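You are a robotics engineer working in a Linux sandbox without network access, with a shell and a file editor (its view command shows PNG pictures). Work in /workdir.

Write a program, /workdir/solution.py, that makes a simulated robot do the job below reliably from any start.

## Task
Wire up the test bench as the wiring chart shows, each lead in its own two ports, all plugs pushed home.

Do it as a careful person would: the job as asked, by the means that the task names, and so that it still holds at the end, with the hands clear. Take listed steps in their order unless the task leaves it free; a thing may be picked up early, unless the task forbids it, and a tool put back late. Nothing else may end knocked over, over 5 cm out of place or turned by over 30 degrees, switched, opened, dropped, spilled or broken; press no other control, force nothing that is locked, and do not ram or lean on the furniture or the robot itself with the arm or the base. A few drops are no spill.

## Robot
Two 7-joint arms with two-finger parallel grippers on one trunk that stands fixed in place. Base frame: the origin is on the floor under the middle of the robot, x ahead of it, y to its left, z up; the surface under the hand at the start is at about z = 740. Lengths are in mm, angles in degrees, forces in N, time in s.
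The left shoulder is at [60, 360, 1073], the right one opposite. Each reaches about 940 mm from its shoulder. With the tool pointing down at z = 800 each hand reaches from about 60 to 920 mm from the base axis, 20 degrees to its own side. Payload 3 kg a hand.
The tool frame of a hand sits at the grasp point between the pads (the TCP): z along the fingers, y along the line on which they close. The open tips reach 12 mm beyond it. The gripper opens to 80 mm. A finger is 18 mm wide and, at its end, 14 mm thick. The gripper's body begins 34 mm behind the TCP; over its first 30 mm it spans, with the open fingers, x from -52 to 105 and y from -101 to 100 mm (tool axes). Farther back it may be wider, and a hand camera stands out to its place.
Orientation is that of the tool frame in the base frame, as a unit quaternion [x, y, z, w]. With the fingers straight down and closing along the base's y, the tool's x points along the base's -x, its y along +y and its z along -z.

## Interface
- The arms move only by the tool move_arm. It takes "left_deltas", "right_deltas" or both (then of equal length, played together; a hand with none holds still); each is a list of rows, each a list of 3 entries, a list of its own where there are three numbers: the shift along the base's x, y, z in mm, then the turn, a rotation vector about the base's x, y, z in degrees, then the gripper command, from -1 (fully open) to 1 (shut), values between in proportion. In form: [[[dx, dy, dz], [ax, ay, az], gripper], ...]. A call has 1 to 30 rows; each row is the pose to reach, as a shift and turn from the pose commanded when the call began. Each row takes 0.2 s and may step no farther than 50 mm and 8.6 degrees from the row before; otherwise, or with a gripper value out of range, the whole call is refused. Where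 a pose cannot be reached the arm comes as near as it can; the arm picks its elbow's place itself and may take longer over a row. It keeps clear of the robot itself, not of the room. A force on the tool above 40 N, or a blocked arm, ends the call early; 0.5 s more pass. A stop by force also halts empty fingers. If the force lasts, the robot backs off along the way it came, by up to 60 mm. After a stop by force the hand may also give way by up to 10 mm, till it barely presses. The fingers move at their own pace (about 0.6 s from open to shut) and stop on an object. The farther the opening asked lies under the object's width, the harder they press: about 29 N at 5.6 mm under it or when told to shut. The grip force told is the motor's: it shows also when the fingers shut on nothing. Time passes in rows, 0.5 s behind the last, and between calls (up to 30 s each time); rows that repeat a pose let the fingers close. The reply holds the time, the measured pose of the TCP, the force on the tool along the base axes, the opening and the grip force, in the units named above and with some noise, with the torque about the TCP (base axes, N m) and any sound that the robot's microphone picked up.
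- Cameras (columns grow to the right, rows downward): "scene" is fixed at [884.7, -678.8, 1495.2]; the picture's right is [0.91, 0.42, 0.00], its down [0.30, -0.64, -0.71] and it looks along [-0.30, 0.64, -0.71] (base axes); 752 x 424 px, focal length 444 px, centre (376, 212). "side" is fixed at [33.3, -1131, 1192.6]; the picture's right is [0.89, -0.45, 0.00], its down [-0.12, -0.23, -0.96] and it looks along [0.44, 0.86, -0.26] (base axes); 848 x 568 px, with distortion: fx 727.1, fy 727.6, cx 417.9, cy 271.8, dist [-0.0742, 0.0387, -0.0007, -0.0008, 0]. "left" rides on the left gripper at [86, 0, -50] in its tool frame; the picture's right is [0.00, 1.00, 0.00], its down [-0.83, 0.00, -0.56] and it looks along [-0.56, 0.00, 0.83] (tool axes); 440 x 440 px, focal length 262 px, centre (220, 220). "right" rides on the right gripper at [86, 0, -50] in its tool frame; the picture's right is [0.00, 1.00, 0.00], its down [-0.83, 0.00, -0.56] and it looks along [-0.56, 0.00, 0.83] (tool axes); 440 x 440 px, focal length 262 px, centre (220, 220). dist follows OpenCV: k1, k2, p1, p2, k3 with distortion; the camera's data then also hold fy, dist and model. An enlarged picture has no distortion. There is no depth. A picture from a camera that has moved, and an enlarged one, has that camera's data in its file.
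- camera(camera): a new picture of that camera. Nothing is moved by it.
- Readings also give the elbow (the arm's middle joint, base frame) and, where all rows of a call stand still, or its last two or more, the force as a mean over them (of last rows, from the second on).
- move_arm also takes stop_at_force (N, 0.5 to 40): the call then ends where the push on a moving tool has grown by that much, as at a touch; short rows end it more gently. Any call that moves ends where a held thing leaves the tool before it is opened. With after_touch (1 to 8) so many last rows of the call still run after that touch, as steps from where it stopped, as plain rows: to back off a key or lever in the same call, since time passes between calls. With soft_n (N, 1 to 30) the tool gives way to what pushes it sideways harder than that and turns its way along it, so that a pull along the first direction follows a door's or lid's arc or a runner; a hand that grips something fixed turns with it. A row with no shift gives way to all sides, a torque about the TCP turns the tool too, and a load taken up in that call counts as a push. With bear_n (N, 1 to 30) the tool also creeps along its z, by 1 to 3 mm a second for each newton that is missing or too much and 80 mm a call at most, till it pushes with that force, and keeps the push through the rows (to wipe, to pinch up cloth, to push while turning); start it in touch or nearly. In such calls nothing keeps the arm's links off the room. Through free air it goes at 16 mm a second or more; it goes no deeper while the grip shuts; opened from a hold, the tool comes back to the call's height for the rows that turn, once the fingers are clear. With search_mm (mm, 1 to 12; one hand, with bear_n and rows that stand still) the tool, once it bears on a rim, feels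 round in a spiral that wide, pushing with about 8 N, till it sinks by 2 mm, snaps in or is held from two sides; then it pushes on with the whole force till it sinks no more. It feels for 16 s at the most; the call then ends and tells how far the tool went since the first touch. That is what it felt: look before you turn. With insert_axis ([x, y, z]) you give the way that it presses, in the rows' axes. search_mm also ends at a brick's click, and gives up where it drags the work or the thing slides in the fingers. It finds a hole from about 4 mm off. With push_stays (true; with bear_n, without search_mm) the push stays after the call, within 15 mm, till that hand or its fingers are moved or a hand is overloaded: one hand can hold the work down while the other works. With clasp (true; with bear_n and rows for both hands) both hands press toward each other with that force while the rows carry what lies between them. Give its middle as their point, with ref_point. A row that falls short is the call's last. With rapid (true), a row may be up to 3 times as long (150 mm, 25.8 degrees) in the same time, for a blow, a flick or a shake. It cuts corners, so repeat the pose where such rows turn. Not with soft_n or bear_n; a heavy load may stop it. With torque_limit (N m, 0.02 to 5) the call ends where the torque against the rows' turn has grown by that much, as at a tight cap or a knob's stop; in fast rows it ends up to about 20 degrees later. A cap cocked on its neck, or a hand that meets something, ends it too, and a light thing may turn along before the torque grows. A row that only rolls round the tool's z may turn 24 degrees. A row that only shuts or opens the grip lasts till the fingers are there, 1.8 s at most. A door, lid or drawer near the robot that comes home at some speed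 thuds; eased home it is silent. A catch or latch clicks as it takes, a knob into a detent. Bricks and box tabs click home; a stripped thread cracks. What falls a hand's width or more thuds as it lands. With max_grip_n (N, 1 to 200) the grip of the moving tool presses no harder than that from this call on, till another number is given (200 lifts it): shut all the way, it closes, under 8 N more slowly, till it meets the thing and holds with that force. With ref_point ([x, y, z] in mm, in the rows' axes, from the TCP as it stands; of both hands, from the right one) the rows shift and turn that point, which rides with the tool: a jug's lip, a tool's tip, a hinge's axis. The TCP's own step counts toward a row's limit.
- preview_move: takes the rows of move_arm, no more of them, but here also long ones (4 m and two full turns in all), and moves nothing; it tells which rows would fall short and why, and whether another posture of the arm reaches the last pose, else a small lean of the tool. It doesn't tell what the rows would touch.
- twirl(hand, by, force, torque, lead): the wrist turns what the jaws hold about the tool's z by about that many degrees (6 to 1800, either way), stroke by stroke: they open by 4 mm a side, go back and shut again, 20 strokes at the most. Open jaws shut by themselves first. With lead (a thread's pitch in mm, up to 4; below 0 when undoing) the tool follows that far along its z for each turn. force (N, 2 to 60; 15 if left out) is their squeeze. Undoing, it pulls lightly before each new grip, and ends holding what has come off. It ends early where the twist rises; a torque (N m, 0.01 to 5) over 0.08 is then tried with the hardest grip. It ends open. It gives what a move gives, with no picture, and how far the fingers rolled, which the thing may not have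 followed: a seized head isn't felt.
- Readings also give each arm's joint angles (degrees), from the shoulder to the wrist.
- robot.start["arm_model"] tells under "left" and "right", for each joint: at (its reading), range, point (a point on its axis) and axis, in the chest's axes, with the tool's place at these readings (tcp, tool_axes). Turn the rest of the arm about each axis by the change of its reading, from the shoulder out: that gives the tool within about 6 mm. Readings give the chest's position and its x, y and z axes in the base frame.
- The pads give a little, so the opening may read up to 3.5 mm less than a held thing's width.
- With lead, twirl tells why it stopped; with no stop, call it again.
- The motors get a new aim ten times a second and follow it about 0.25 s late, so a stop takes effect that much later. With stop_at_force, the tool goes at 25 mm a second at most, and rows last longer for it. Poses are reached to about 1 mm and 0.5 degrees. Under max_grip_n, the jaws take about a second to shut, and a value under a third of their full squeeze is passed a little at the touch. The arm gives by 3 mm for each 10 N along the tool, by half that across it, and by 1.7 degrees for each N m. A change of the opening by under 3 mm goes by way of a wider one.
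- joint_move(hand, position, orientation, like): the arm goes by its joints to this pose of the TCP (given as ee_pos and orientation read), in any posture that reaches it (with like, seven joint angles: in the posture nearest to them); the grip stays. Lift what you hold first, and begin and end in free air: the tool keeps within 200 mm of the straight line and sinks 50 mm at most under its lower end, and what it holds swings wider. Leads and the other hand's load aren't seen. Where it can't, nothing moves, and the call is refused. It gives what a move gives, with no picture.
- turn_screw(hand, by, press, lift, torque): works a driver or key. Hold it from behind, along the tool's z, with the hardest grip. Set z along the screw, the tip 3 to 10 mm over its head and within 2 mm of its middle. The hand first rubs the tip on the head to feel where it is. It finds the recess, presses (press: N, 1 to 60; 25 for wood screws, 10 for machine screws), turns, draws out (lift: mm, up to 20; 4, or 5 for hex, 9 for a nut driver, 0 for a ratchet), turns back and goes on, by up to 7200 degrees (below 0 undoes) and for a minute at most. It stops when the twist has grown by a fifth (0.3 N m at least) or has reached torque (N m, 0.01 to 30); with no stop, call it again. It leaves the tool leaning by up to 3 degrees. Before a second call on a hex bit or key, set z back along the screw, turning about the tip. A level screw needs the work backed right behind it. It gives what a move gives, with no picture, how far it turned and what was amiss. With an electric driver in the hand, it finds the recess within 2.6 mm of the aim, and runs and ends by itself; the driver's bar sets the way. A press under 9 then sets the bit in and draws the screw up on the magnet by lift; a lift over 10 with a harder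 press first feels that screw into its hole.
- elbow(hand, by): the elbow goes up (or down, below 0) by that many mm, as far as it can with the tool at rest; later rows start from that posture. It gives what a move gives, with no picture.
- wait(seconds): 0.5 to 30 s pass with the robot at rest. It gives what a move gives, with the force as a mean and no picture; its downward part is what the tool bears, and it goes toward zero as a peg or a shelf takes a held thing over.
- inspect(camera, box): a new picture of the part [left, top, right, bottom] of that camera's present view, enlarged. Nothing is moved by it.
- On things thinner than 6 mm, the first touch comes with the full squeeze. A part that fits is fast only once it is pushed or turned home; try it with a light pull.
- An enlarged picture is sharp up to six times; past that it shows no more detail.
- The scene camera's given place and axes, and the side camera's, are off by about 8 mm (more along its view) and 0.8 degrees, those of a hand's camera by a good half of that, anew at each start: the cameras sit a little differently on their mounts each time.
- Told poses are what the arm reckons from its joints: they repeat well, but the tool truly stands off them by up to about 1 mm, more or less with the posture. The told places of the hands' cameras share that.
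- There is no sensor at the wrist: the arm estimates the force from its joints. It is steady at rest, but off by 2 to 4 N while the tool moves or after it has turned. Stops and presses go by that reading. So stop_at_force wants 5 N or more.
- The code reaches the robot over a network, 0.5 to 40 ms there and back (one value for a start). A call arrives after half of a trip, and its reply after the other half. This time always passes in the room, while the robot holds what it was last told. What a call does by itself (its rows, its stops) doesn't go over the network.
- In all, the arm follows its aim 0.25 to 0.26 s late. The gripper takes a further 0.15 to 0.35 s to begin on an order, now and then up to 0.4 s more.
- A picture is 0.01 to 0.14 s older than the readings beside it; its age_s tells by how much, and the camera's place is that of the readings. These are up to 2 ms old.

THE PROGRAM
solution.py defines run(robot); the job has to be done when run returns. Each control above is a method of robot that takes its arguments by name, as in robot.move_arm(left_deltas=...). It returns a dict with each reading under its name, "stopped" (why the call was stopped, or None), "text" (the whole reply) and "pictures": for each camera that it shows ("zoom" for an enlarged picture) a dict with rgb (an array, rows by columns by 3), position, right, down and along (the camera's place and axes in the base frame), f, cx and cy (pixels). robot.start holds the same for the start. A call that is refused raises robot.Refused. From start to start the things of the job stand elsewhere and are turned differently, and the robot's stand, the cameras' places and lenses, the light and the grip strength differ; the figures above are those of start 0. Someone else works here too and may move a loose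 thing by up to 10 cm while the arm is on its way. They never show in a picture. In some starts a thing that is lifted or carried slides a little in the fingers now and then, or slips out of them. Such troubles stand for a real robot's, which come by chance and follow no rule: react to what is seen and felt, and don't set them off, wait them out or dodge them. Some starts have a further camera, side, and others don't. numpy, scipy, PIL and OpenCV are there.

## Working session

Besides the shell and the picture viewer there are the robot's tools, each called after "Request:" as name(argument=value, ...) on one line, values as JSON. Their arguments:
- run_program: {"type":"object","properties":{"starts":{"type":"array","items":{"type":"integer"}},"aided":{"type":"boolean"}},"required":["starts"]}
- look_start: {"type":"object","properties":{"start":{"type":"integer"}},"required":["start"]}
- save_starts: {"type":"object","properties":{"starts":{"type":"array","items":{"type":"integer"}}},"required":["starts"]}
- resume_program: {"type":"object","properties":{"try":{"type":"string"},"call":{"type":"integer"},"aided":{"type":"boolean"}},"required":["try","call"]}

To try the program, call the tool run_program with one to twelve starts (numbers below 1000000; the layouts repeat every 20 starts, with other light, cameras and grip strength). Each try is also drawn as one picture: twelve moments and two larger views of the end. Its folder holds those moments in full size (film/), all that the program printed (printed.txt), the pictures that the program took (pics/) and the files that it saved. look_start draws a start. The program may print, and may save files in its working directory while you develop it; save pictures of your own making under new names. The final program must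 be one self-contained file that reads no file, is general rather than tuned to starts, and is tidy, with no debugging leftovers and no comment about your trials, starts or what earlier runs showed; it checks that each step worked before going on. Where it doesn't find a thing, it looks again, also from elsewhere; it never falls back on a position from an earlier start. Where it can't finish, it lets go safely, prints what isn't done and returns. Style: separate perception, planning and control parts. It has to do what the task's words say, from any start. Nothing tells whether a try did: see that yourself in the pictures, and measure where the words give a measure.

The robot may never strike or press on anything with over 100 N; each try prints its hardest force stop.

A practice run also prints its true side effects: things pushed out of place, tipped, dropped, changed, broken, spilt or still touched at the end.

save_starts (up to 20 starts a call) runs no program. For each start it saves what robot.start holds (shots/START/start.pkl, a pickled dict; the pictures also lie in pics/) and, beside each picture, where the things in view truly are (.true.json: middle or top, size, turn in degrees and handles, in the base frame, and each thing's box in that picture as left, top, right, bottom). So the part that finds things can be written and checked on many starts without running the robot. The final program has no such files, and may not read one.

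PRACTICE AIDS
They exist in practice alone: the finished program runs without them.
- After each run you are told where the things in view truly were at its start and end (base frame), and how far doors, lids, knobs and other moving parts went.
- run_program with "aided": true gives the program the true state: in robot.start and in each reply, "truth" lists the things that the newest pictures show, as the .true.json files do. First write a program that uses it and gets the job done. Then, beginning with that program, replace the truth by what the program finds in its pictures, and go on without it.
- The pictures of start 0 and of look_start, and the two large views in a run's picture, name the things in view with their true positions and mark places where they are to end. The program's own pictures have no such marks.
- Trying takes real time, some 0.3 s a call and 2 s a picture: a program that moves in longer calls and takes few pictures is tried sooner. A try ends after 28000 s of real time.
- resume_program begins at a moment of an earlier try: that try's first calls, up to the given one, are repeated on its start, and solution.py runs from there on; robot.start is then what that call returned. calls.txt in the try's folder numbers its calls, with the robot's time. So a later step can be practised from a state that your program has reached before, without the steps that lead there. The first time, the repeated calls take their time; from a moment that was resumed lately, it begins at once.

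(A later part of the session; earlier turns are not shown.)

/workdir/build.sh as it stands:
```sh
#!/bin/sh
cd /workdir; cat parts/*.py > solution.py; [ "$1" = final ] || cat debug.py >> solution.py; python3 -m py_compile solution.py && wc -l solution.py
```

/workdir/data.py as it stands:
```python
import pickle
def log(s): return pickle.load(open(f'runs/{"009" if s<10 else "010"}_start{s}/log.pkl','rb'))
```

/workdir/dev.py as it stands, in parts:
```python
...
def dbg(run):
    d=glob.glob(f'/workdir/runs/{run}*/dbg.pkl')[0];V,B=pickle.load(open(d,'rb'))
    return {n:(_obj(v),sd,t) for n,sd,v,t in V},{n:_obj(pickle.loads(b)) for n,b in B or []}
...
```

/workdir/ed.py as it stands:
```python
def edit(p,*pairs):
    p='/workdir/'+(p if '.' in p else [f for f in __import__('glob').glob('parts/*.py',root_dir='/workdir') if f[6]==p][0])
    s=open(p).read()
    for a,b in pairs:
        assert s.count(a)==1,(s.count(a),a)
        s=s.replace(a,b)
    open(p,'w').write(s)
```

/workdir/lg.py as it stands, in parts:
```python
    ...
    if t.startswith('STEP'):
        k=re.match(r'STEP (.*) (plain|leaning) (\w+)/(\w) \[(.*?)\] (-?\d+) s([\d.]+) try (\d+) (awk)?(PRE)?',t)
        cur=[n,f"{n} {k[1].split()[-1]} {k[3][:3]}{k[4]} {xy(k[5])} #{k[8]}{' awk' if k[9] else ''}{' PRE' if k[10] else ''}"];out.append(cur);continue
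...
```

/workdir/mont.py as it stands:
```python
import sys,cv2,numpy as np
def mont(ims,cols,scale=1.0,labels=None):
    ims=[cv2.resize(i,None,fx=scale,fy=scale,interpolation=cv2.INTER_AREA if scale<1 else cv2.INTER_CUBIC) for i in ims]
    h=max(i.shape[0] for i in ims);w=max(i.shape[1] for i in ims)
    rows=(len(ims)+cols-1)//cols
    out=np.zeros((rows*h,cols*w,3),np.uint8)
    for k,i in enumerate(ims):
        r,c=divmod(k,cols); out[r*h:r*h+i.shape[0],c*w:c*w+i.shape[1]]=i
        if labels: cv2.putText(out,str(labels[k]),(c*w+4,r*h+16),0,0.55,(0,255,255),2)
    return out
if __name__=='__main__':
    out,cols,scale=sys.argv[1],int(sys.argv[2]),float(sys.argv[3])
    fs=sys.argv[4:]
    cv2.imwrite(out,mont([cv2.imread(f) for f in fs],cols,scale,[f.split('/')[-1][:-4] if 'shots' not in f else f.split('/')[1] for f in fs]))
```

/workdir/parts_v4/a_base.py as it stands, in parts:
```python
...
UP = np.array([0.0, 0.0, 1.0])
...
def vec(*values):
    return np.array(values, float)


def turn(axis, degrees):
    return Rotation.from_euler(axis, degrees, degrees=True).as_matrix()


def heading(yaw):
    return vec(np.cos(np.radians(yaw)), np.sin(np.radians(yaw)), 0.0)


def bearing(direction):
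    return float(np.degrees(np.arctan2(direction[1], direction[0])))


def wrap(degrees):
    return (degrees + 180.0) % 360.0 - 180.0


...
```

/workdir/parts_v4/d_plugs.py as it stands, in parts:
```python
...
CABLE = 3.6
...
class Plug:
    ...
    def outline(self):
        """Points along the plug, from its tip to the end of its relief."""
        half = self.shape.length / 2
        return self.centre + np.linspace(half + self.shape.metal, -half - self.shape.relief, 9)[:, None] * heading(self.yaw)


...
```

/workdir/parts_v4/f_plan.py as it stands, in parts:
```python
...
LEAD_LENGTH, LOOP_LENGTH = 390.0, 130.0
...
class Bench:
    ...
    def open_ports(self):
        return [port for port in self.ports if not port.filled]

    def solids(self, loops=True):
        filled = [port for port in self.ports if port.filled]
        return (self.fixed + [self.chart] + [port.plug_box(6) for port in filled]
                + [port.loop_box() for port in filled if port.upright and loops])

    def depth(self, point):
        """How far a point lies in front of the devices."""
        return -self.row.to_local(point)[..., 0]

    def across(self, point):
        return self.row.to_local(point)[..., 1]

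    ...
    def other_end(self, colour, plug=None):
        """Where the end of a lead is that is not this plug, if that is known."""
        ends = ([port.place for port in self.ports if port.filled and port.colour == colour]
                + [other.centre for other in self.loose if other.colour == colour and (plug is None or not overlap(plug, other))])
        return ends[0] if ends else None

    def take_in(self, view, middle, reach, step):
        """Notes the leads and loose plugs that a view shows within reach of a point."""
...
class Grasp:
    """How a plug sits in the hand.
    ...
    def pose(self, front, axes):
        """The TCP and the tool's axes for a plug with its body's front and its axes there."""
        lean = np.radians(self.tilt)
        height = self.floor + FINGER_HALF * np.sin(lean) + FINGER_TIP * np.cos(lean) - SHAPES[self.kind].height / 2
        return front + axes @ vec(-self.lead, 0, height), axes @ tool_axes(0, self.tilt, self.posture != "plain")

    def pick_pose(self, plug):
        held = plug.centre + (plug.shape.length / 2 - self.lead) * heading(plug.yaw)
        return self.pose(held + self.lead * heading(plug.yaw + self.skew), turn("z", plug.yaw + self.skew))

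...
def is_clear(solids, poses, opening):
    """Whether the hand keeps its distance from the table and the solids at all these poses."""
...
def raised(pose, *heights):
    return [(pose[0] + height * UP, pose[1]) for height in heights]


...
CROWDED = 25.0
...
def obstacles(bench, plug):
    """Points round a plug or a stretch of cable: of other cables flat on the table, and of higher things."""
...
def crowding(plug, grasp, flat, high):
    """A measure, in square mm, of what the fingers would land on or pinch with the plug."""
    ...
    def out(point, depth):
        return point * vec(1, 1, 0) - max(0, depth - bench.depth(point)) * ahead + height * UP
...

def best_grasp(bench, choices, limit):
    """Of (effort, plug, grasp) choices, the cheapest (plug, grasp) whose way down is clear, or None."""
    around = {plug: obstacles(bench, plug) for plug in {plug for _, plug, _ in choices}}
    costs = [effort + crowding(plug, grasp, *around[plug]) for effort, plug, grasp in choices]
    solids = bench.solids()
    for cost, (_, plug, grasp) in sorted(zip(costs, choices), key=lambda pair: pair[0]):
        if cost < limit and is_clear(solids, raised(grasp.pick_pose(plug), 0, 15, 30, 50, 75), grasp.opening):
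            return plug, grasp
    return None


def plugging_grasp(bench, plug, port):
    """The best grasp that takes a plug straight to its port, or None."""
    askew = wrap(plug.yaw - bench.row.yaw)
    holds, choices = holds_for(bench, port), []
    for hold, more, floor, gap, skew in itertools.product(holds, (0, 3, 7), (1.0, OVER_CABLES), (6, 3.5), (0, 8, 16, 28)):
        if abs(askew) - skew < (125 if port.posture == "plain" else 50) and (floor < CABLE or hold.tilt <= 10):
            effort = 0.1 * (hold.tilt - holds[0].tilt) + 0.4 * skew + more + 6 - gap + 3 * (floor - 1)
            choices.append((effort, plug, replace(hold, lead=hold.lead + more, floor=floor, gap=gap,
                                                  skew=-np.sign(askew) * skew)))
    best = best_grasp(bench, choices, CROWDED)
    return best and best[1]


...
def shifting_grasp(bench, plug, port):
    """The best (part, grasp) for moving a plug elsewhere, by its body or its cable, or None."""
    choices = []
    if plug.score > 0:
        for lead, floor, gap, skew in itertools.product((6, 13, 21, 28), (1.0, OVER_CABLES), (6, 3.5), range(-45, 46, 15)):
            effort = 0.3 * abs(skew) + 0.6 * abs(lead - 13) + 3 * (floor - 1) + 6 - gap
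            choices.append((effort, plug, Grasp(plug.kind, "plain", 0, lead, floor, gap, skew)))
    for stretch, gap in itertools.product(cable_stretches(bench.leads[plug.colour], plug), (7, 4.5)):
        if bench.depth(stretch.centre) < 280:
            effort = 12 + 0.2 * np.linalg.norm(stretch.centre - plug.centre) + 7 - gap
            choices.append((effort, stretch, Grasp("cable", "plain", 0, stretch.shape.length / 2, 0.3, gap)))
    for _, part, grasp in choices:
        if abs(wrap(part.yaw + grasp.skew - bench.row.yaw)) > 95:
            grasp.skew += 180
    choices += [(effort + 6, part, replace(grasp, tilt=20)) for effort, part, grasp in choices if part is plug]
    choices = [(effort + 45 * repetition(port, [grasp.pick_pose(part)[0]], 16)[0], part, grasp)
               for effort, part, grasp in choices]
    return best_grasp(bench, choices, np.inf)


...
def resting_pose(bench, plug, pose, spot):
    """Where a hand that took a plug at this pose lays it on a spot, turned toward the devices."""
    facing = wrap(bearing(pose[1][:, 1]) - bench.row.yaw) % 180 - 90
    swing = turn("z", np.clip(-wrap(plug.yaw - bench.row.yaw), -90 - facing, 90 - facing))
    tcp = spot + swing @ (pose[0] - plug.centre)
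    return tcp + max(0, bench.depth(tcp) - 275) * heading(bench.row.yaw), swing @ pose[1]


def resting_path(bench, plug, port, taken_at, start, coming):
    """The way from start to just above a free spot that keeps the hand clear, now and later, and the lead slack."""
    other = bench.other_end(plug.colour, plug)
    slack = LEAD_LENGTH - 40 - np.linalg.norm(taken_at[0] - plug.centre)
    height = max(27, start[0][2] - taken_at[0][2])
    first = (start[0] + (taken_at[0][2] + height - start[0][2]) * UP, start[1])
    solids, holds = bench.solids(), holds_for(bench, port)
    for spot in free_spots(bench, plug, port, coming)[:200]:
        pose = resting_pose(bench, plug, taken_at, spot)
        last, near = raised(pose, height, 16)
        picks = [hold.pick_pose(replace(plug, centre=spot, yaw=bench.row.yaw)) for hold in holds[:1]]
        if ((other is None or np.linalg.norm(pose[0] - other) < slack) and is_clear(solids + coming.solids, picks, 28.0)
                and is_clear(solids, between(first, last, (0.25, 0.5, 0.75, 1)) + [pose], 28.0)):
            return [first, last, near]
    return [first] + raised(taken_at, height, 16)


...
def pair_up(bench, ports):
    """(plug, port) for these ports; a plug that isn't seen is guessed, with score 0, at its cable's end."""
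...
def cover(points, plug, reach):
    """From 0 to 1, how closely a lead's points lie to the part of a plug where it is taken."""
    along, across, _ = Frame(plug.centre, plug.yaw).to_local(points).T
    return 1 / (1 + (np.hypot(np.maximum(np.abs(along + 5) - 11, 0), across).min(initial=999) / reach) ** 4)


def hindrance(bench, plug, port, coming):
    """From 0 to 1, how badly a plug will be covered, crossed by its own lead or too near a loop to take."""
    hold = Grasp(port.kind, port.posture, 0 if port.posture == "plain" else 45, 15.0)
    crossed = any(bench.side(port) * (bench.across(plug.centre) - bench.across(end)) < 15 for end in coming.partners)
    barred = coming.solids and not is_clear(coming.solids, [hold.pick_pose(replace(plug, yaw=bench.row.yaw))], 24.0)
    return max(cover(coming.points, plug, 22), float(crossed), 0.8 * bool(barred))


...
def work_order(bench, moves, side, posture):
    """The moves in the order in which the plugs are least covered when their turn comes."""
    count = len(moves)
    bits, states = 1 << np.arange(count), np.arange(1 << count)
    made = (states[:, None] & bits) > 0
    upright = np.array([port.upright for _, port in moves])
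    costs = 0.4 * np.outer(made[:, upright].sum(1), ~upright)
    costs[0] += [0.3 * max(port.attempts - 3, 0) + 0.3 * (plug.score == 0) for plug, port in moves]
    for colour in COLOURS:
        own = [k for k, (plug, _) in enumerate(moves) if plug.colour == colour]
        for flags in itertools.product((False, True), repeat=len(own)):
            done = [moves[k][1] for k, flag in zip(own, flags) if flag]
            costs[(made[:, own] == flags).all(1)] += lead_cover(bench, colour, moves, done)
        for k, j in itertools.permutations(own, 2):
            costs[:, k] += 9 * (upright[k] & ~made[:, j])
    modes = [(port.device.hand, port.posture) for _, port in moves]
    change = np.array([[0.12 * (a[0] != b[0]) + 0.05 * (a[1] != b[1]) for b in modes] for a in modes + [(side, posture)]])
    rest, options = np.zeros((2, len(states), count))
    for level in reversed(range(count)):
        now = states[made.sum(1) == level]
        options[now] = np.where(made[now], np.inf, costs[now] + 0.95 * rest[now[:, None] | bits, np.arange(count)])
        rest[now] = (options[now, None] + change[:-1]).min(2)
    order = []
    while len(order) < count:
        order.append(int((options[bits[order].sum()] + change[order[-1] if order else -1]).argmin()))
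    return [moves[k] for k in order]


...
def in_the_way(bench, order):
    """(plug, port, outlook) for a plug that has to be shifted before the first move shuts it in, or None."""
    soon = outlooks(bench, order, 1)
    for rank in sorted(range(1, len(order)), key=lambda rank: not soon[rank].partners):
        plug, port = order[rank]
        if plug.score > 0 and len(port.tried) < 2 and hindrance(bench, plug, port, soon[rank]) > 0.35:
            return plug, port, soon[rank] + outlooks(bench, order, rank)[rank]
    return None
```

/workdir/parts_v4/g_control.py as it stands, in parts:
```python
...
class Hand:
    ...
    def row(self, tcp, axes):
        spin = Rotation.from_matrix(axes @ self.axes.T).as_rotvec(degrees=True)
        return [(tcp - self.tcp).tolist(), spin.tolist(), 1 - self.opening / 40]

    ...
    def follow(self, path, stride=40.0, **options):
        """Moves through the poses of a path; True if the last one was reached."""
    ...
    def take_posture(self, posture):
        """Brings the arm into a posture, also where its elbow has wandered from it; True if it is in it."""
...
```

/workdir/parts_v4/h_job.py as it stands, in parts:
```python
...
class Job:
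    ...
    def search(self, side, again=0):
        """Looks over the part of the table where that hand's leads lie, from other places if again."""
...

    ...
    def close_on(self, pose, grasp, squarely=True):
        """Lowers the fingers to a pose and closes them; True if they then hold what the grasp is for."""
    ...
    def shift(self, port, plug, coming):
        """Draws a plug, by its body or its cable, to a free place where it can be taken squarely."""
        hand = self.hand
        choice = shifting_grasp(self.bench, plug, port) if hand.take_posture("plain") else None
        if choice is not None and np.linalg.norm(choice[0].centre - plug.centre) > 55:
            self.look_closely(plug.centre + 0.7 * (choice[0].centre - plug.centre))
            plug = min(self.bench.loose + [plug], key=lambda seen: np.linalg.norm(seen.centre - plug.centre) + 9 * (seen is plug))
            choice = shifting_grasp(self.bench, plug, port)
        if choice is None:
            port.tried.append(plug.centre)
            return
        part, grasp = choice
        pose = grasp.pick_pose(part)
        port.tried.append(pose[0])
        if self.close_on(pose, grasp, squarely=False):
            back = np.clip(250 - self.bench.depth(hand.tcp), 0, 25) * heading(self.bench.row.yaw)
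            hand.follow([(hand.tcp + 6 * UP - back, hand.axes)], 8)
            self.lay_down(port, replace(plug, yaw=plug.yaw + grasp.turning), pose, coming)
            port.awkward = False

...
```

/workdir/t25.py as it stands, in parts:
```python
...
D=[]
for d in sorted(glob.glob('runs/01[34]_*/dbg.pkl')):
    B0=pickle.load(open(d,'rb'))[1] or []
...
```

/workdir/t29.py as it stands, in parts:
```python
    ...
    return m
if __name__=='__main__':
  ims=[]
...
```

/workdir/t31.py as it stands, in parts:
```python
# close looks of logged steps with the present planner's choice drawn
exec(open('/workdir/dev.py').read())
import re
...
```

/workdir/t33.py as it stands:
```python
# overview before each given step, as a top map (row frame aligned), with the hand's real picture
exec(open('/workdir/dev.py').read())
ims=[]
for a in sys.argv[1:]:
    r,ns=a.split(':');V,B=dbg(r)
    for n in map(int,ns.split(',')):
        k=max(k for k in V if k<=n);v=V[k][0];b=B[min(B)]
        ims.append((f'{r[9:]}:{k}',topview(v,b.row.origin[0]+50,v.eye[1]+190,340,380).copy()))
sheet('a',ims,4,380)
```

View /workdir/v/a.png

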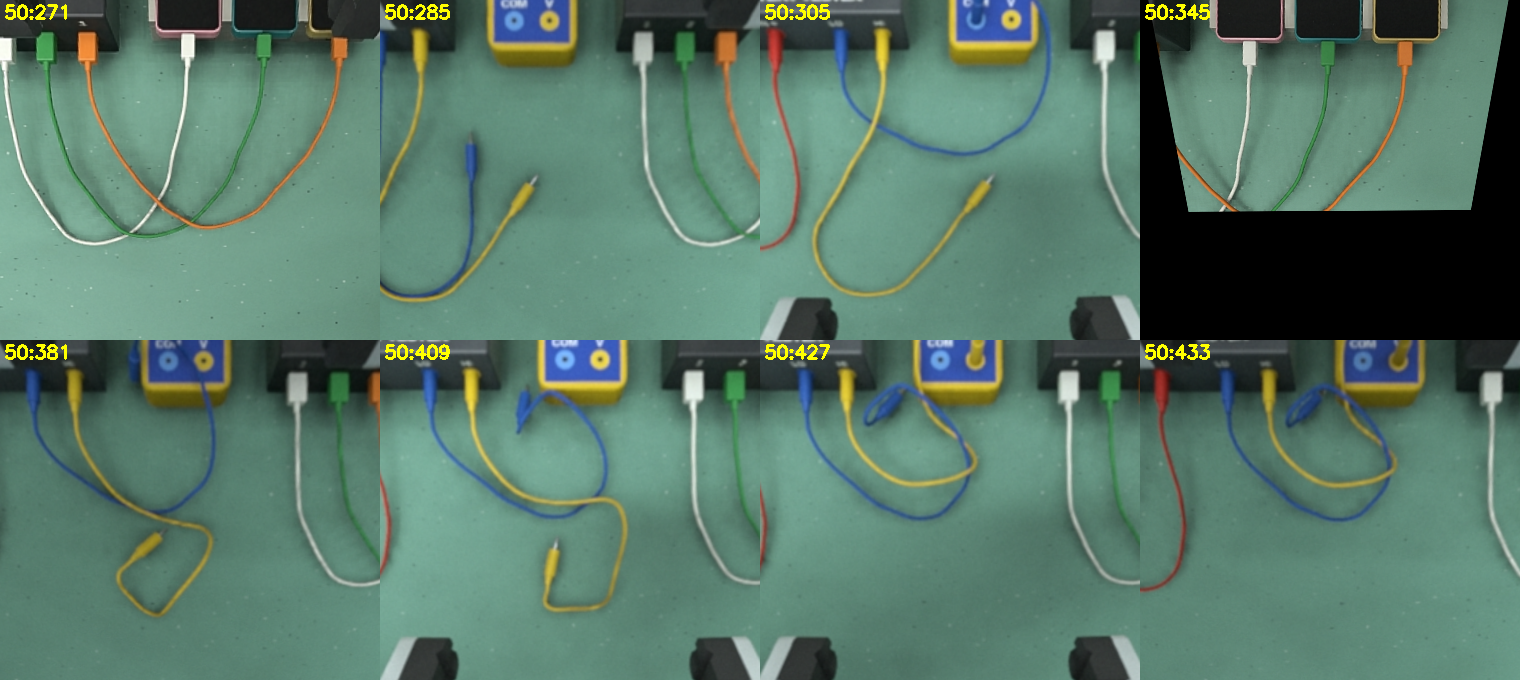

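```bash
cd /workdir && sed -n '294,299p;312,322p' runs/016_start50/calls.txt | cut -c1-300; cat t36.py; python3 t36.py 2>&1 | tail -30
```

```text
294 499.7 s move_arm
295 505.9 s move_arm
296 509.6 s move_arm
297 511.1 s move_arm
298 515.5 s move_arm
299 516.6 s move_arm
312 536.9 s move_arm
313 542.6 s move_arm
314 546.9 s move_arm
315 548.4 s move_arm
316 551.8 s move_arm
317 553.5 s move_arm
318 554.4 s move_arm
319 565.8 s move_arm
320 567.5 s move_arm
321 573.7 s move_arm
322 575.4 s move_arm
import re,glob,collections
C=collections.Counter()
for f in sorted(glob.glob('runs/01[3-9]_*/log.txt')+glob.glob('runs/0[2-9]*/log.txt')):
    L=open(f).read();inn=set()
    for seg in L.split('] STEP ')[1:]:
        m=re.search(r'press_home meter (\w+) (True|False)',seg)
        if m:
            pop='pop' in seg[m.start()-400:].split('measure')[0];miss='went' in ''.join(l for l in seg.split('\n') if 'snap' not in l)
            k=(m[1],'second' if inn-{m[1]} else 'first',m[2],'pop'*pop,'miss'*miss);C[k]+=1
            if pop or miss: print(f[5:16],k,re.search(r'tilt45.*?skew\S+',seg)[0])
            if m[2]=='True': inn.add(m[1])
        for x in re.findall(r"\('meter (\w+)', None",seg): inn.discard(x)
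for k in sorted(C): print(k,C[k])
013_start0/ ('COM', 'second', 'True', '', 'miss') tilt45 lead26.0 floor0.4 gap6 skew-8
014_start25 ('COM', 'first', 'False', '', 'miss') tilt45 lead19.0 floor0.6 gap6 skew8
014_start29 ('COM', 'second', 'True', 'pop', '') tilt45 lead19.0 floor1.2 gap6 skew0
015_start33 ('COM', 'second', 'False', '', 'miss') tilt45 lead19.0 floor0.6 gap3.5 skew-0
015_start33 ('COM', 'second', 'False', '', 'miss') tilt45 lead19.0 floor1.4 gap6 skew-0
016_start50 ('V', 'second', 'False', 'pop', 'miss') tilt45 lead19.0 floor0.6 gap6 skew0
016_start50 ('V', 'first', 'False', '', 'miss') tilt45 lead19.0 floor0.7 gap6 skew0
('COM', 'first', 'False', '', 'miss') 1
('COM', 'first', 'True', '', '') 14
('COM', 'second', 'False', '', 'miss') 2
('COM', 'second', 'True', '', '') 21
('COM', 'second', 'True', '', 'miss') 1
('COM', 'second', 'True', 'pop', '') 1
('V', 'first', 'False', '', 'miss') 1
('V', 'first', 'True', '', '') 26
('V', 'second', 'False', 'pop', 'miss') 1
('V', 'second', 'True', '', '') 13
```

View /workdir/runs/016_start50/film/08_547s.png

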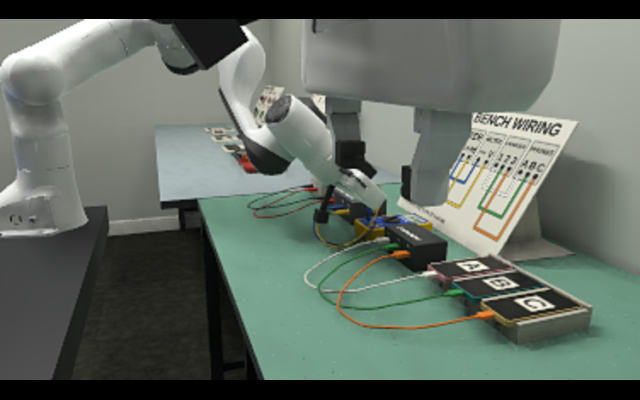

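```bash
cd /workdir && python3 t33.py 016_start56:41,58,73,94 016_start46:178,194,209,224
```

```text
(no output)
```

View /workdir/v/a.png

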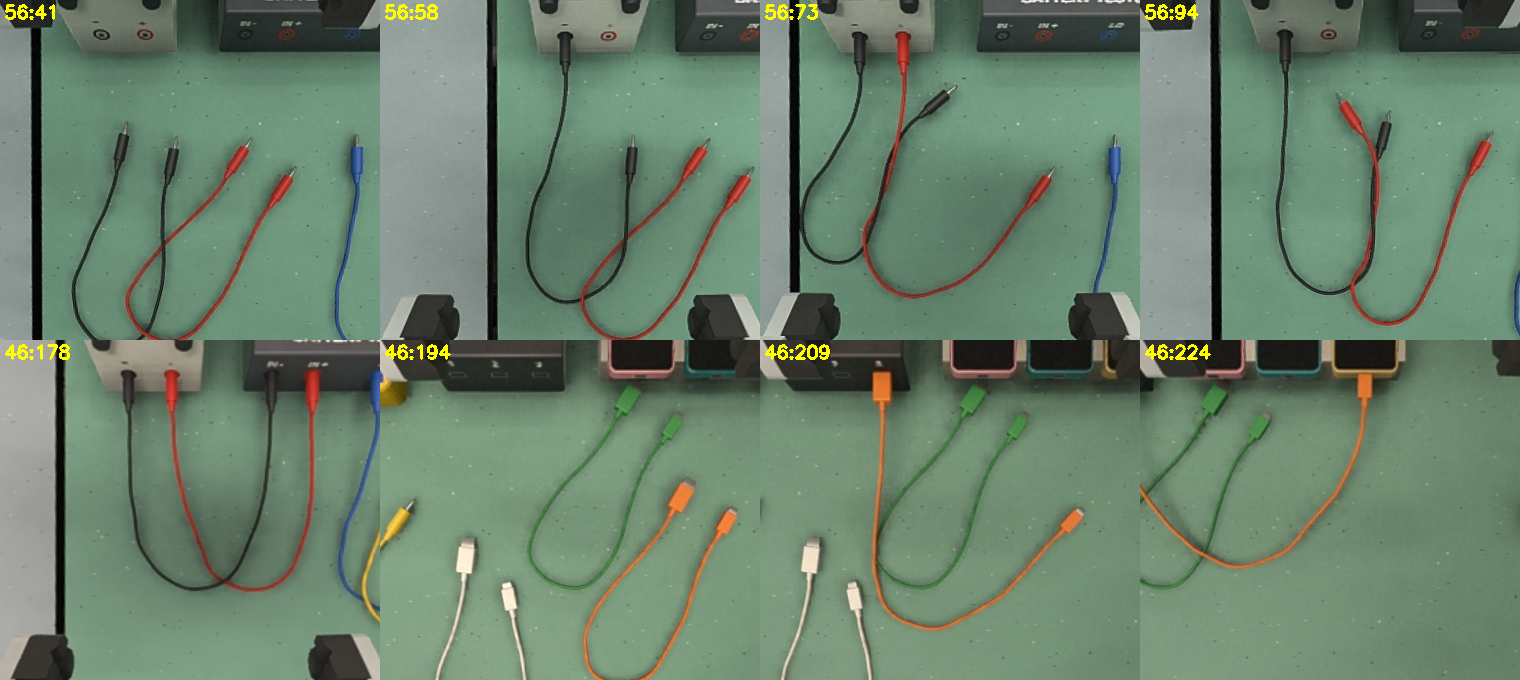

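```bash
cd /workdir && cat t31.py; cat t30.py; cat > t37.py <<'EOF'
# list the cheapest clear shifting grasps at a step (after its close look)
exec(open('/workdir/dev.py').read())
def replay(r,n):
    V,B=dbg(r);b=B[n];nxt=min([k for k in B if k>n]+[9999])
    import re
    line=[l for l in open(glob.glob(f'/workdir/runs/{r}*/log.txt')[0]) if l.startswith(f'[{n} ') and 'STEP' in l][0]
    m=re.search(r'STEP (.*) (plain|leaning) (\w+)/(\w) \[(.*?)\]',line);port=[p for p in b.ports if p.name==m[1]][0];at=vec(*m[5].split(),745)
    ks=[k for k in sorted(V) if n<k<=nxt and V[k][0].f>300]
    b.take_in(V[ks[0]][0],at,vec(95,95),.5)
    plug=min([p for p,q in pair_up(b,b.open_ports()) if p.colour==m[3]],key=lambda p:np.linalg.norm(p.centre-at))
    return b,plug,port,V[ks[0]][0]
if __name__=='__main__':
  for a in sys.argv[1:]:
    r,ns=a.split(':')
    for n in map(int,ns.split(',')):
        b,plug,port,v=replay(r,n);print(r,n,plug.centre,plug.yaw,'depth',b.depth(plug.centre))
        _bg=best_grasp
        def best_grasp(bench,choices,limit,*k):
            around={p:obstacles(bench,p) for p in {p for _,p,_ in choices}}
            rows=sorted([(e+crowding(p,g,*around[p]),e,p,g) for e,p,g in choices],key=lambda t:t[0]);cnt={}
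            for c,e,p,g in rows:
                for loops in (True,False):
                    if cnt.get((p.kind,loops),0)<2 and is_clear(bench.solids(loops),raised(g.pick_pose(p),0,15,30,50,75),g.opening):
                        cnt[p.kind,loops]=cnt.get((p.kind,loops),0)+1;print(f'  {c:.0f} e{e:.0f} loops{loops} {p.kind} {p.centre[:2]} tilt{g.tilt} lead{g.lead} floor{g.floor} gap{g.gap} skew{g.skew}');break
            return None
        shifting_grasp(b,plug,port);best_grasp=_bg
EOF
python3 t37.py 016_start56:73,169,474 016_start46:224,234 016_start50:427
```

```text
# close looks of logged steps with the present planner's choice drawn
exec(open('/workdir/dev.py').read())
import re
ims=[]
for a in sys.argv[1:]:
    r,n=a.split(':');n=int(n);V,B=dbg(r);L=open(f'runs/{r}/log.txt').read()
    b=B[n];m=re.search(rf'\[{n} t\d+\] STEP (.*?) (plain|leaning) \w+/\w \[(.*?)\]',L)
    port=next(p for p in b.ports if p.name==m[1]);c=np.r_[[float(x) for x in m[3].split()],745]
    k=min(k for k in V if k>n);v=V[k][0];b.take_in(v,c,vec(95,95),.5)
    im=topview(v,c[0]+90,c[1]+90,360,360,.5).copy()
    near=[(p,q) for p,q in pair_up(b,b.open_ports()) if q.colour==port.colour and np.linalg.norm(p.centre-c)<35]
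    lab=f'{r[9:]}:{n} {port.name.split()[1]}'
    if near:
        p,q=min(near,key=lambda m:np.linalg.norm(m[0].centre-c));g=p.score>0 and plugging_grasp(b,p,q)
        ch=(p,g) if g else shifting_grasp(b,p,q);lab+=' dir' if g else ' shift'
        if ch:
            t,ax=ch[1].pick_pose(ch[0]);h=ch[1].opening/2
            for s in (1,-1):
                P=Frame(t,ch[0].yaw+ch[1].skew).to_base([(-9,s*h,0),(9,s*h,0),(9,s*(h+14),0),(-9,s*(h+14),0)])
                cv2.polylines(im,[np.c_[c[1]+90-P[:,1],c[0]+90-P[:,0]].__mul__(2).astype(np.int32)],True,(255,0,255),1)
    ims.append((lab,im))
sheet('a',ims,4,330)
# replay of logged steps with the present planner: direct grasp found? first move? pre-shift?
exec(open('/workdir/dev.py').read())
import re
for r in sys.argv[1:]:
    V,B=dbg(r);ns=sorted(B)[:-1];L=open(f'runs/{r}/log.txt').read();out=[]
    for n in ns[:20]:
        b=B[n];m=re.search(rf'\[{n} t\d+\] STEP (.*?) (plain|leaning) \w+/\w \[(.*?)\]',L)
        if not m: continue
        port=next(p for p in b.ports if p.name==m[1]);c=np.r_[[float(x) for x in m[3].split()],745]
        nxt=[k for k in sorted(B) if k>n][0]
        seg=L[m.end():];seg=seg[:seg.find('STEP')] if 'STEP' in seg else seg
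        was='IN' if re.search(r'press_home .* True',seg) else 'sh' if 'lay_down' in seg else 'no'
        if 'pop' in seg: was+='POP'
        k=min(k for k in V if k>n);b.take_in(V[k][0],c,vec(95,95),.5)
        near=[(p,q) for p,q in pair_up(b,b.open_ports()) if q.colour==port.colour and np.linalg.norm(p.centre-c)<35]
        if not near: out.append(f'{n}:none');continue
        p,q=min(near,key=lambda m:np.linalg.norm(m[0].centre-c))
        g=p.score>0 and plugging_grasp(b,p,q)
        if g and was=='IN': continue
        if g: out.append(f'{n}:{was}->direct f{g.floor} c{crowding(p,g,*obstacles(b,p)):.0f}');continue
        ch=shifting_grasp(b,p,q)
        out.append(f'{n}:{was}->'+(f'{ch[1].kind[0]}{"^" if ch[1].floor>2 else ""}{np.linalg.norm(ch[0].centre-p.centre):.0f} c{crowding(*ch,*obstacles(b,ch[0])):.0f}' if ch else 'NONE'))
    print(r[4:],' | '.join(out),flush=True)
016_start56 73 [666.6 200.5 745.5] -51.0 depth 51.93197377610317
  97 e36 loopsTrue cable [564.06 257.99] tilt0 lead9.0 floor0.3 gap7 skew0.0
  99 e38 loopsTrue cable [564.06 257.99] tilt0 lead9.0 floor0.3 gap4.5 skew0.0
  102 e34 loopsFalse cable [570.38 256.98] tilt0 lead9.0 floor0.3 gap7 skew0.0
  103 e34 loopsFalse cable [570.76 256.86] tilt0 lead9.0 floor0.3 gap7 skew0.0
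  110 e28 loopsTrue banana [666.6 200.5] tilt20 lead28 floor1.0 gap6 skew45
  113 e31 loopsTrue banana [666.6 200.5] tilt20 lead28 floor1.0 gap3.5 skew45
  120 e38 loopsFalse banana [666.6 200.5] tilt20 lead28 floor4.3 gap6 skew45
  123 e41 loopsFalse banana [666.6 200.5] tilt20 lead28 floor4.3 gap3.5 skew45
016_start56 169 [675.53 222.97 745.5 ] 161.0 depth 42.98372603289203
  143 e26 loopsTrue cable [606.24 224.65] tilt0 lead9.0 floor0.3 gap7 skew0.0
  145 e28 loopsTrue cable [606.24 224.65] tilt0 lead9.0 floor0.3 gap4.5 skew0.0
  152 e26 loopsFalse cable [607.95 225.41] tilt0 lead9.0 floor0.3 gap7 skew0.0
  154 e28 loopsFalse cable [607.95 225.41] tilt0 lead9.0 floor0.3 gap4.5 skew0.0
016_start56 474 [616.  273.3 745.5] 66.0 depth 102.46091401948009
  27 e27 loopsTrue cable [586.97 269.49] tilt0 lead9.0 floor0.3 gap7 skew0.0
  29 e29 loopsTrue cable [586.97 269.49] tilt0 lead9.0 floor0.3 gap4.5 skew0.0
  30 e30 loopsFalse cable [546.23 264.8 ] tilt0 lead9.0 floor0.3 gap7 skew0.0
  30 e30 loopsFalse cable [538.81 262.09] tilt0 lead9.0 floor0.3 gap7 skew0.0
  70 e25 loopsTrue banana [616.  273.3] tilt20 lead21 floor1.0 gap6 skew-45
  72 e15 loopsTrue banana [616.  273.3] tilt0 lead13 floor1.0 gap6 skew-45
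  72 e27 loopsFalse banana [616.  273.3] tilt20 lead21 floor1.0 gap3.5 skew-45
  74 e17 loopsFalse banana [616.  273.3] tilt0 lead13 floor1.0 gap3.5 skew-45
016_start46 224 [ 659.42 -263.6   744.  ] -34.0 depth 8.88880946773167
  24 e24 loopsTrue usb-a [ 659.42 -263.6 ] tilt20 lead28 floor1.0 gap6 skew30
  26 e26 loopsTrue usb-a [ 659.42 -263.6 ] tilt20 lead28 floor1.0 gap3.5 skew30
  31 e31 loopsFalse usb-a [ 659.42 -263.6 ] tilt20 lead28 floor1.0 gap3.5 skew45
  34 e34 loopsFalse usb-a [ 659.42 -263.6 ] tilt20 lead28 floor4.3 gap6 skew30
  63 e35 loopsTrue cable [ 576.33 -201.66] tilt0 lead9.0 floor0.3 gap4.5 skew0.0
  71 e33 loopsTrue cable [ 576.33 -201.66] tilt0 lead9.0 floor0.3 gap7 skew0.0
  87 e41 loopsFalse cable [ 551.98 -185.13] tilt0 lead9.0 floor0.3 gap4.5 skew0.0
  98 e39 loopsFalse cable [ 551.98 -185.13] tilt0 lead9.0 floor0.3 gap7 skew0.0
016_start46 234 [ 659.42 -263.6   744.  ] -34.0 depth 8.88880946773167
  32 e32 loopsTrue cable [ 574.59 -213.79] tilt0 lead9.0 floor0.3 gap7 skew0.0
  34 e34 loopsTrue cable [ 574.59 -213.79] tilt0 lead9.0 floor0.3 gap4.5 skew0.0
  40 e39 loopsFalse cable [ 547.84 -189.25] tilt0 lead9.0 floor0.3 gap7 skew0.0
  41 e41 loopsFalse cable [ 547.84 -189.25] tilt0 lead9.0 floor0.3 gap4.5 skew0.0
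  69 e69 loopsTrue usb-a [ 659.42 -263.6 ] tilt20 lead28 floor1.0 gap6 skew30
  72 e72 loopsTrue usb-a [ 659.42 -263.6 ] tilt20 lead28 floor1.0 gap3.5 skew30
  76 e76 loopsFalse usb-a [ 659.42 -263.6 ] tilt20 lead28 floor1.0 gap3.5 skew45
  79 e79 loopsFalse usb-a [ 659.42 -263.6 ] tilt20 lead28 floor4.3 gap6 skew30
016_start50 427 [694.39 125.21 745.5 ] 133.0 depth 23.974613773141183
  110 e59 loopsFalse cable [657.93  37.84] tilt0 lead9.0 floor0.3 gap4.5 skew0.0
  114 e57 loopsFalse cable [657.93  37.84] tilt0 lead9.0 floor0.3 gap7 skew0.0
```

```bash
cd /workdir && cat > t38.py <<'EOF'
exec(open('/workdir/t37.py').read().split("if __name__")[0])
r,n=sys.argv[1].split(':');b,plug,port,v=replay(r,int(n))
ar=obstacles(b,plug);S=b.solids()
print(plug.centre,plug.yaw,b.row.origin)
for tilt in (0,20,35):
  for lead in (6,13,21,28):
    for skew in map(int,sys.argv[2].split(',')):
        g=Grasp(plug.kind,'plain',tilt,lead,1.0,6,skew);p=raised(g.pick_pose(plug),0,15,30,50,75)
        print(tilt,lead,skew,f'c{crowding(plug,g,*ar):.0f}',[k for k,s in enumerate(S) if not is_clear([s],p,g.opening)],is_clear([],p,g.opening))
EOF
python3 t38.py 016_start56:73 15,30,45; python3 t31.py 016_start56:73 016_start56:169 016_start56:474 016_start50:427
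```

```text
[666.6 200.5 745.5] -51.0 [718.78 -49.97   0.  ]
0 6 15 c0 [0, 1, 10] True
0 6 30 c0 [0, 1, 2, 10] True
0 6 45 c0 [0, 1, 10] True
0 13 15 c0 [0, 1, 10] True
0 13 30 c0 [0, 1, 10] True
0 13 45 c68 [0, 1, 10] True
0 21 15 c7 [0, 1, 10] True
0 21 30 c63 [0, 1, 10] True
0 21 45 c84 [0, 1, 10] True
0 28 15 c52 [0, 1, 10] True
0 28 30 c87 [0, 1, 10] True
0 28 45 c84 [1] True
20 6 15 c0 [0, 1, 9, 10] True
20 6 30 c0 [0, 1, 10] True
20 6 45 c0 [1, 10] True
20 13 15 c0 [0, 1, 9, 10] True
20 13 30 c0 [1, 10] True
20 13 45 c67 [1, 10] True
20 21 15 c4 [0, 1, 10] True
20 21 30 c56 [1, 10] True
20 21 45 c83 [10] True
20 28 15 c44 [0, 1, 10] True
20 28 30 c87 [10] True
20 28 45 c82 [] True
35 6 15 c0 [0, 1, 2, 3, 4, 5, 6, 7, 8, 9, 10] False
35 6 30 c0 [0, 1, 2, 3, 4, 5, 6, 7, 8, 9, 10] False
35 6 45 c0 [0, 1, 2, 3, 4, 5, 6, 7, 8, 9, 10] False
35 13 15 c0 [0, 1, 2, 3, 4, 5, 6, 7, 8, 9, 10] False
35 13 30 c0 [0, 1, 2, 3, 4, 5, 6, 7, 8, 9, 10] False
35 13 45 c65 [0, 1, 2, 3, 4, 5, 6, 7, 8, 9, 10] False
35 21 15 c3 [0, 1, 2, 3, 4, 5, 6, 7, 8, 9, 10] False
35 21 30 c53 [0, 1, 2, 3, 4, 5, 6, 7, 8, 9, 10] False
35 21 45 c84 [0, 1, 2, 3, 4, 5, 6, 7, 8, 9, 10] False
35 28 15 c41 [0, 1, 2, 3, 4, 5, 6, 7, 8, 9, 10] False
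35 28 30 c86 [0, 1, 2, 3, 4, 5, 6, 7, 8, 9, 10] False
35 28 45 c84 [0, 1, 2, 3, 4, 5, 6, 7, 8, 9, 10] False
```

View /workdir/v/a.png

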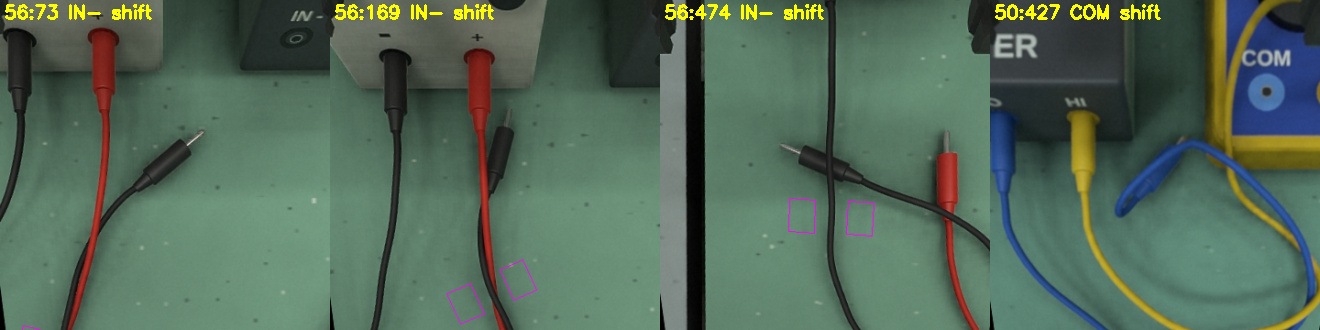

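```bash
cd /workdir && cat ed.py && cat > /tmp/e.py <<'EOF'
exec(open('/workdir/ed.py').read())
edit('f',
('''def best_grasp(bench, choices, limit):''','''def best_grasp(bench, choices, limit, loops=True):'''),
('''    solids = bench.solids()
    for cost, (_, plug, grasp) in sorted''','''    solids = bench.solids(loops)
    for cost, (_, plug, grasp) in sorted'''),
('''def plugging_grasp(bench, plug, port):''','''def plugging_grasp(bench, plug, port, limit=CROWDED):'''),
('''    best = best_grasp(bench, choices, CROWDED)''','''    best = best_grasp(bench, choices, limit)'''),
('''            effort = 12 + 0.2 * np.linalg.norm(stretch.centre - plug.centre) + 7 - gap
''','''            astray = max(0, abs(wrap(bearing(plug.outline()[-1] - stretch.centre) - plug.yaw)) - 40)
            effort = 12 + 0.2 * np.linalg.norm(stretch.centre - plug.centre) + astray + 7 - gap
'''),
('''    choices += [(effort + 6, part, replace(grasp, tilt=20)) for effort, part, grasp in choices if part is plug]
''','''    for effort, part, grasp in [choice for choice in choices if choice[1] is plug]:
        choices.append((effort + 6, part, replace(grasp, tilt=20)))
        if bench.depth(plug.centre) < 90 and abs(wrap(plug.yaw + grasp.skew - bench.row.yaw)) < 40 and grasp.floor < CABLE:
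            choices.append((effort + 14, part, replace(grasp, posture="leaning", tilt=42)))
'''),
('''    return best_grasp(bench, choices, np.inf)
''','''    return best_grasp(bench, choices, 4 * CROWDED) or best_grasp(bench, choices, np.inf, loops=False)
'''),
('''    facing = wrap(bearing(pose[1][:, 1]) - bench.row.yaw) % 180 - 90
    swing = turn("z", np.clip(-wrap(plug.yaw - bench.row.yaw), -90 - facing, 90 - facing))
''','''    facing = wrap(bearing(pose[1][:, 1]) - bench.row.yaw) % 180 - 90
    limit = 90 if pose[1][2, 2] < -0.85 else 40
    swing = turn("z", np.clip(-wrap(plug.yaw - bench.row.yaw), -limit - facing, limit - facing))
'''),
('''def resting_path(bench, plug, port, taken_at, start, coming):
    """The way from start to just above a free spot that keeps the hand clear, now and later, and the lead slack."""
    other = bench.other_end(plug.colour, plug)
    slack = LEAD_LENGTH - 40 - np.linalg.norm(taken_at[0] - plug.centre)
''','''def caught_ports(bench, colour, tcp):
    """The filled ports whose leads the fingers may have caught together with one of this colour."""
    return [port for port in bench.ports if port.filled and port.colour != colour
            and (np.linalg.norm((bench.leads[port.colour] - tcp)[:, :2], axis=1) < 13).sum() > 20]


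def resting_path(bench, plug, port, taken_at, start, coming):
    """The way from start to just above a free spot that keeps the hand clear, now and later, and the leads slack."""
    tethers = [(caught.place, max(np.linalg.norm(caught.place - taken_at[0]) + 20, 90))
               for caught in caught_ports(bench, plug.colour, taken_at[0])]
    other = bench.other_end(plug.colour, plug)
    if other is not None:
        tethers.append((other, LEAD_LENGTH - 40 - np.linalg.norm(taken_at[0] - plug.centre)))
'''),
('''        if ((other is None or np.linalg.norm(pose[0] - other) < slack) and is_clear(solids + coming.solids, picks, 28.0)
''','''        if (all(np.linalg.norm(pose[0] - end) < slack for end, slack in tethers)
                and is_clear(solids + coming.solids, picks, 28.0)
'''),
('''    costs[0] += [0.3''','''    for k, j in itertools.permutations(np.flatnonzero(upright), 2):
        costs[:, k] += 0.3 * ~made[:, j] * (bench.across(moves[k][1].place) > bench.across(moves[j][1].place))
    costs[0] += [0.3'''),
('''        if plug.score > 0 and len(port.tried) < 2 and hindrance(bench, plug, port, soon[rank]) > 0.35:
            return''','''        if plug.score == 0 or len(port.tried) > 1:
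            continue
        cornered = cover(soon[rank].points, plug, 130) > 0.5 and not plugging_grasp(bench, plug, port, np.inf)
        if cornered or hindrance(bench, plug, port, soon[rank]) > 0.35:
            return'''))
edit('h',
('''        choice = shifting_grasp(self.bench, plug, port) if hand.take_posture("plain") else None
''','''        choice = shifting_grasp(self.bench, plug, port)
'''),
('''        if self.close_on(pose, grasp, squarely=False):
            back = np.clip(250 - self.bench.depth(hand.tcp), 0, 25) * heading(self.bench.row.yaw)
            hand.follow([(hand.tcp + 6 * UP - back, hand.axes)], 8)
''','''        if hand.take_posture(grasp.posture) and self.close_on(pose, grasp, squarely=False):
            back = np.clip(250 - self.bench.depth(hand.tcp), 0, 25) * (not caught_ports(self.bench, plug.colour, hand.tcp))
            hand.follow([(hand.tcp + 6 * UP - back * heading(self.bench.row.yaw), hand.axes)], 8)
'''))
EOF
python3 /tmp/e.py && ./build.sh && python3 t30.py 016_start56 016_start46 016_start50
```

```text
def edit(p,*pairs):
    p='/workdir/'+(p if '.' in p else [f for f in __import__('glob').glob('parts/*.py',root_dir='/workdir') if f[6]==p][0])
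    s=open(p).read()
    for a,b in pairs:
        assert s.count(a)==1,(s.count(a),a)
        s=s.replace(a,b)
    open(p,'w').write(s)
1822 solution.py
start56 73:shPOP->c118 c61 | 139:sh->b0 c14 | 169:shPOP->c69 c117 | 192:sh->c77 c63 | 224:sh->direct f1.0 c0 | 313:sh->b0 c0 | 327:no->c132 c34 | 340:sh->c131 c2
start46 58:sh->direct f1.0 c0 | 88:sh->direct f4.3 c6 | 131:sh->direct f1.0 c0 | 178:sh->direct f4.3 c7 | 224:no->u0 c0 | 234:shPOP->c98 c0 | 262:noPOP->direct f1.0 c0 | 296:sh->direct f1.0 c0 | 310:sh->direct f1.0 c0 | 339:sh->direct f1.0 c0
start50 41:sh->b^0 c6 | 54:sh->direct f1.0 c0 | 195:sh->direct f1.0 c0 | 271:sh->direct f1.0 c0 | 305:shPOP->direct f1.0 c0 | 345:no->direct f1.0 c0 | 359:no->direct f1.0 c0
```

```bash
cd /workdir && sed -i "s/for tilt in (0,20,35)/for tilt in (42,)/; s/Grasp(plug.kind,'plain'/Grasp(plug.kind,'leaning'/" t38.py && python3 t38.py 016_start56:73 15,30,45
```

```text
[666.6 200.5 745.5] -51.0 [718.78 -49.97   0.  ]
42 6 15 c0 [0, 1, 9, 10] True
42 6 30 c0 [9, 10] True
42 6 45 c0 [10] True
42 13 15 c0 [0, 1, 9, 10] True
42 13 30 c0 [10] True
42 13 45 c65 [10] True
42 21 15 c2 [0, 1, 9, 10] True
42 21 30 c52 [10] True
42 21 45 c84 [10] True
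42 28 15 c40 [1, 10] True
42 28 30 c86 [10] True
42 28 45 c82 [] True
```

```bash
cd /workdir && cat > t39.py <<'EOF'
# logged shifts: was a plugged lead in the fingers, and did something pop?
exec(open('/workdir/t37.py').read().split("if __name__")[0])
import re,os
for d in sorted(glob.glob('runs/01[4-9]_*')):
    r=os.path.basename(d)
    if not os.path.exists(d+'/dbg.pkl'): continue
    L=open(d+'/log.txt').read();V,B=dbg(r);out=[]
    segs=re.split(r'(?=\[\d+ t\d+\] STEP )',L)[1:]
    for seg in segs:
        n=int(seg[1:seg.index(' ')]);m=re.search(r'close_on (True|False) (\S+) .*? at \[(.*?)\] shut(\S+)',seg)
        pop='heard: pop' in seg or '; pop' in seg or ', pop' in seg
        if not m or ('press_home' in seg and not pop): continue
        b=B[n];at=vec(*m[3].split(),745);col=re.search(r'(plain|leaning) (\w+)/',seg)[2]
        nxt=min([k for k in B if k>n]+[9999]);ks=[k for k in sorted(V) if n<k<=nxt and V[k][0].f>300]
        c=vec(*re.search(r'\w+/\w \[(.*?)\]',seg)[1].split(),745)
        if ks: b.take_in(V[ks[0]][0],c,vec(95,95),.5)
        cp=caught_ports(b,col,at)
        if cp or pop: out.append(f"{n}:{col[:3]} {m[2][:3]} {m[1][0]} w{m[4]} {[(p.name.split()[1],int(np.linalg.norm(p.place-at))) for p in cp]}{' POP' if pop else ''}{' ins' if 'press_home' in seg else ''}")
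    if out: print(r,' | '.join(out),flush=True)
EOF
time python3 t39.py
```

```text
014_start23 277:blu cab T w3.1 [('HI', 106), ('V', 148)] POP
014_start24 196:bla ban T w12.4 [('+', 138), ('IN+', 191)] POP | 267:red cab T w3.6 [] POP
014_start25 181:bla cab T w1.4 [] POP | 252:whi usb T w11.2 [] POP ins | 387:blu ban T w9.4 [] POP
014_start28 378:whi cab T w2.4 [] POP
014_start29 262:blu ban T w9.5 [] POP ins
014_start31 298:blu ban T w9.1 [] POP
015_start21 222:gre cab T w2.1 [('3', 182), ('C', 241)]
015_start36 73:bla cab T w2.8 [('+', 159)] POP
015_start37 347:blu cab T w2.6 [] POP | 461:blu cab T w2.3 [] POP
015_start48 364:blu cab T w2.9 [] POP
016_start46 234:gre cab T w2.6 [] POP | 262:ora usb F w2.6 [] POP
016_start50 305:yel ban T w9.8 [] POP ins
016_start56 73:bla cab T w3.0 [('+', 152)] POP | 169:bla cab T w2.7 [('+', 116), ('IN+', 168)] POP | 192:bla cab T w2.7 [('IN+', 152)] | 474:bla cab T w2.3 [] POP | 570:red ban T w9.9 [('-', 160), ('IN-', 168)]
016_start57 149:gre usb T w15.0 [('-', 630), ('IN-', 500)]
real	2m10.825s
user	3m20.168s
sys	0m32.074s
```

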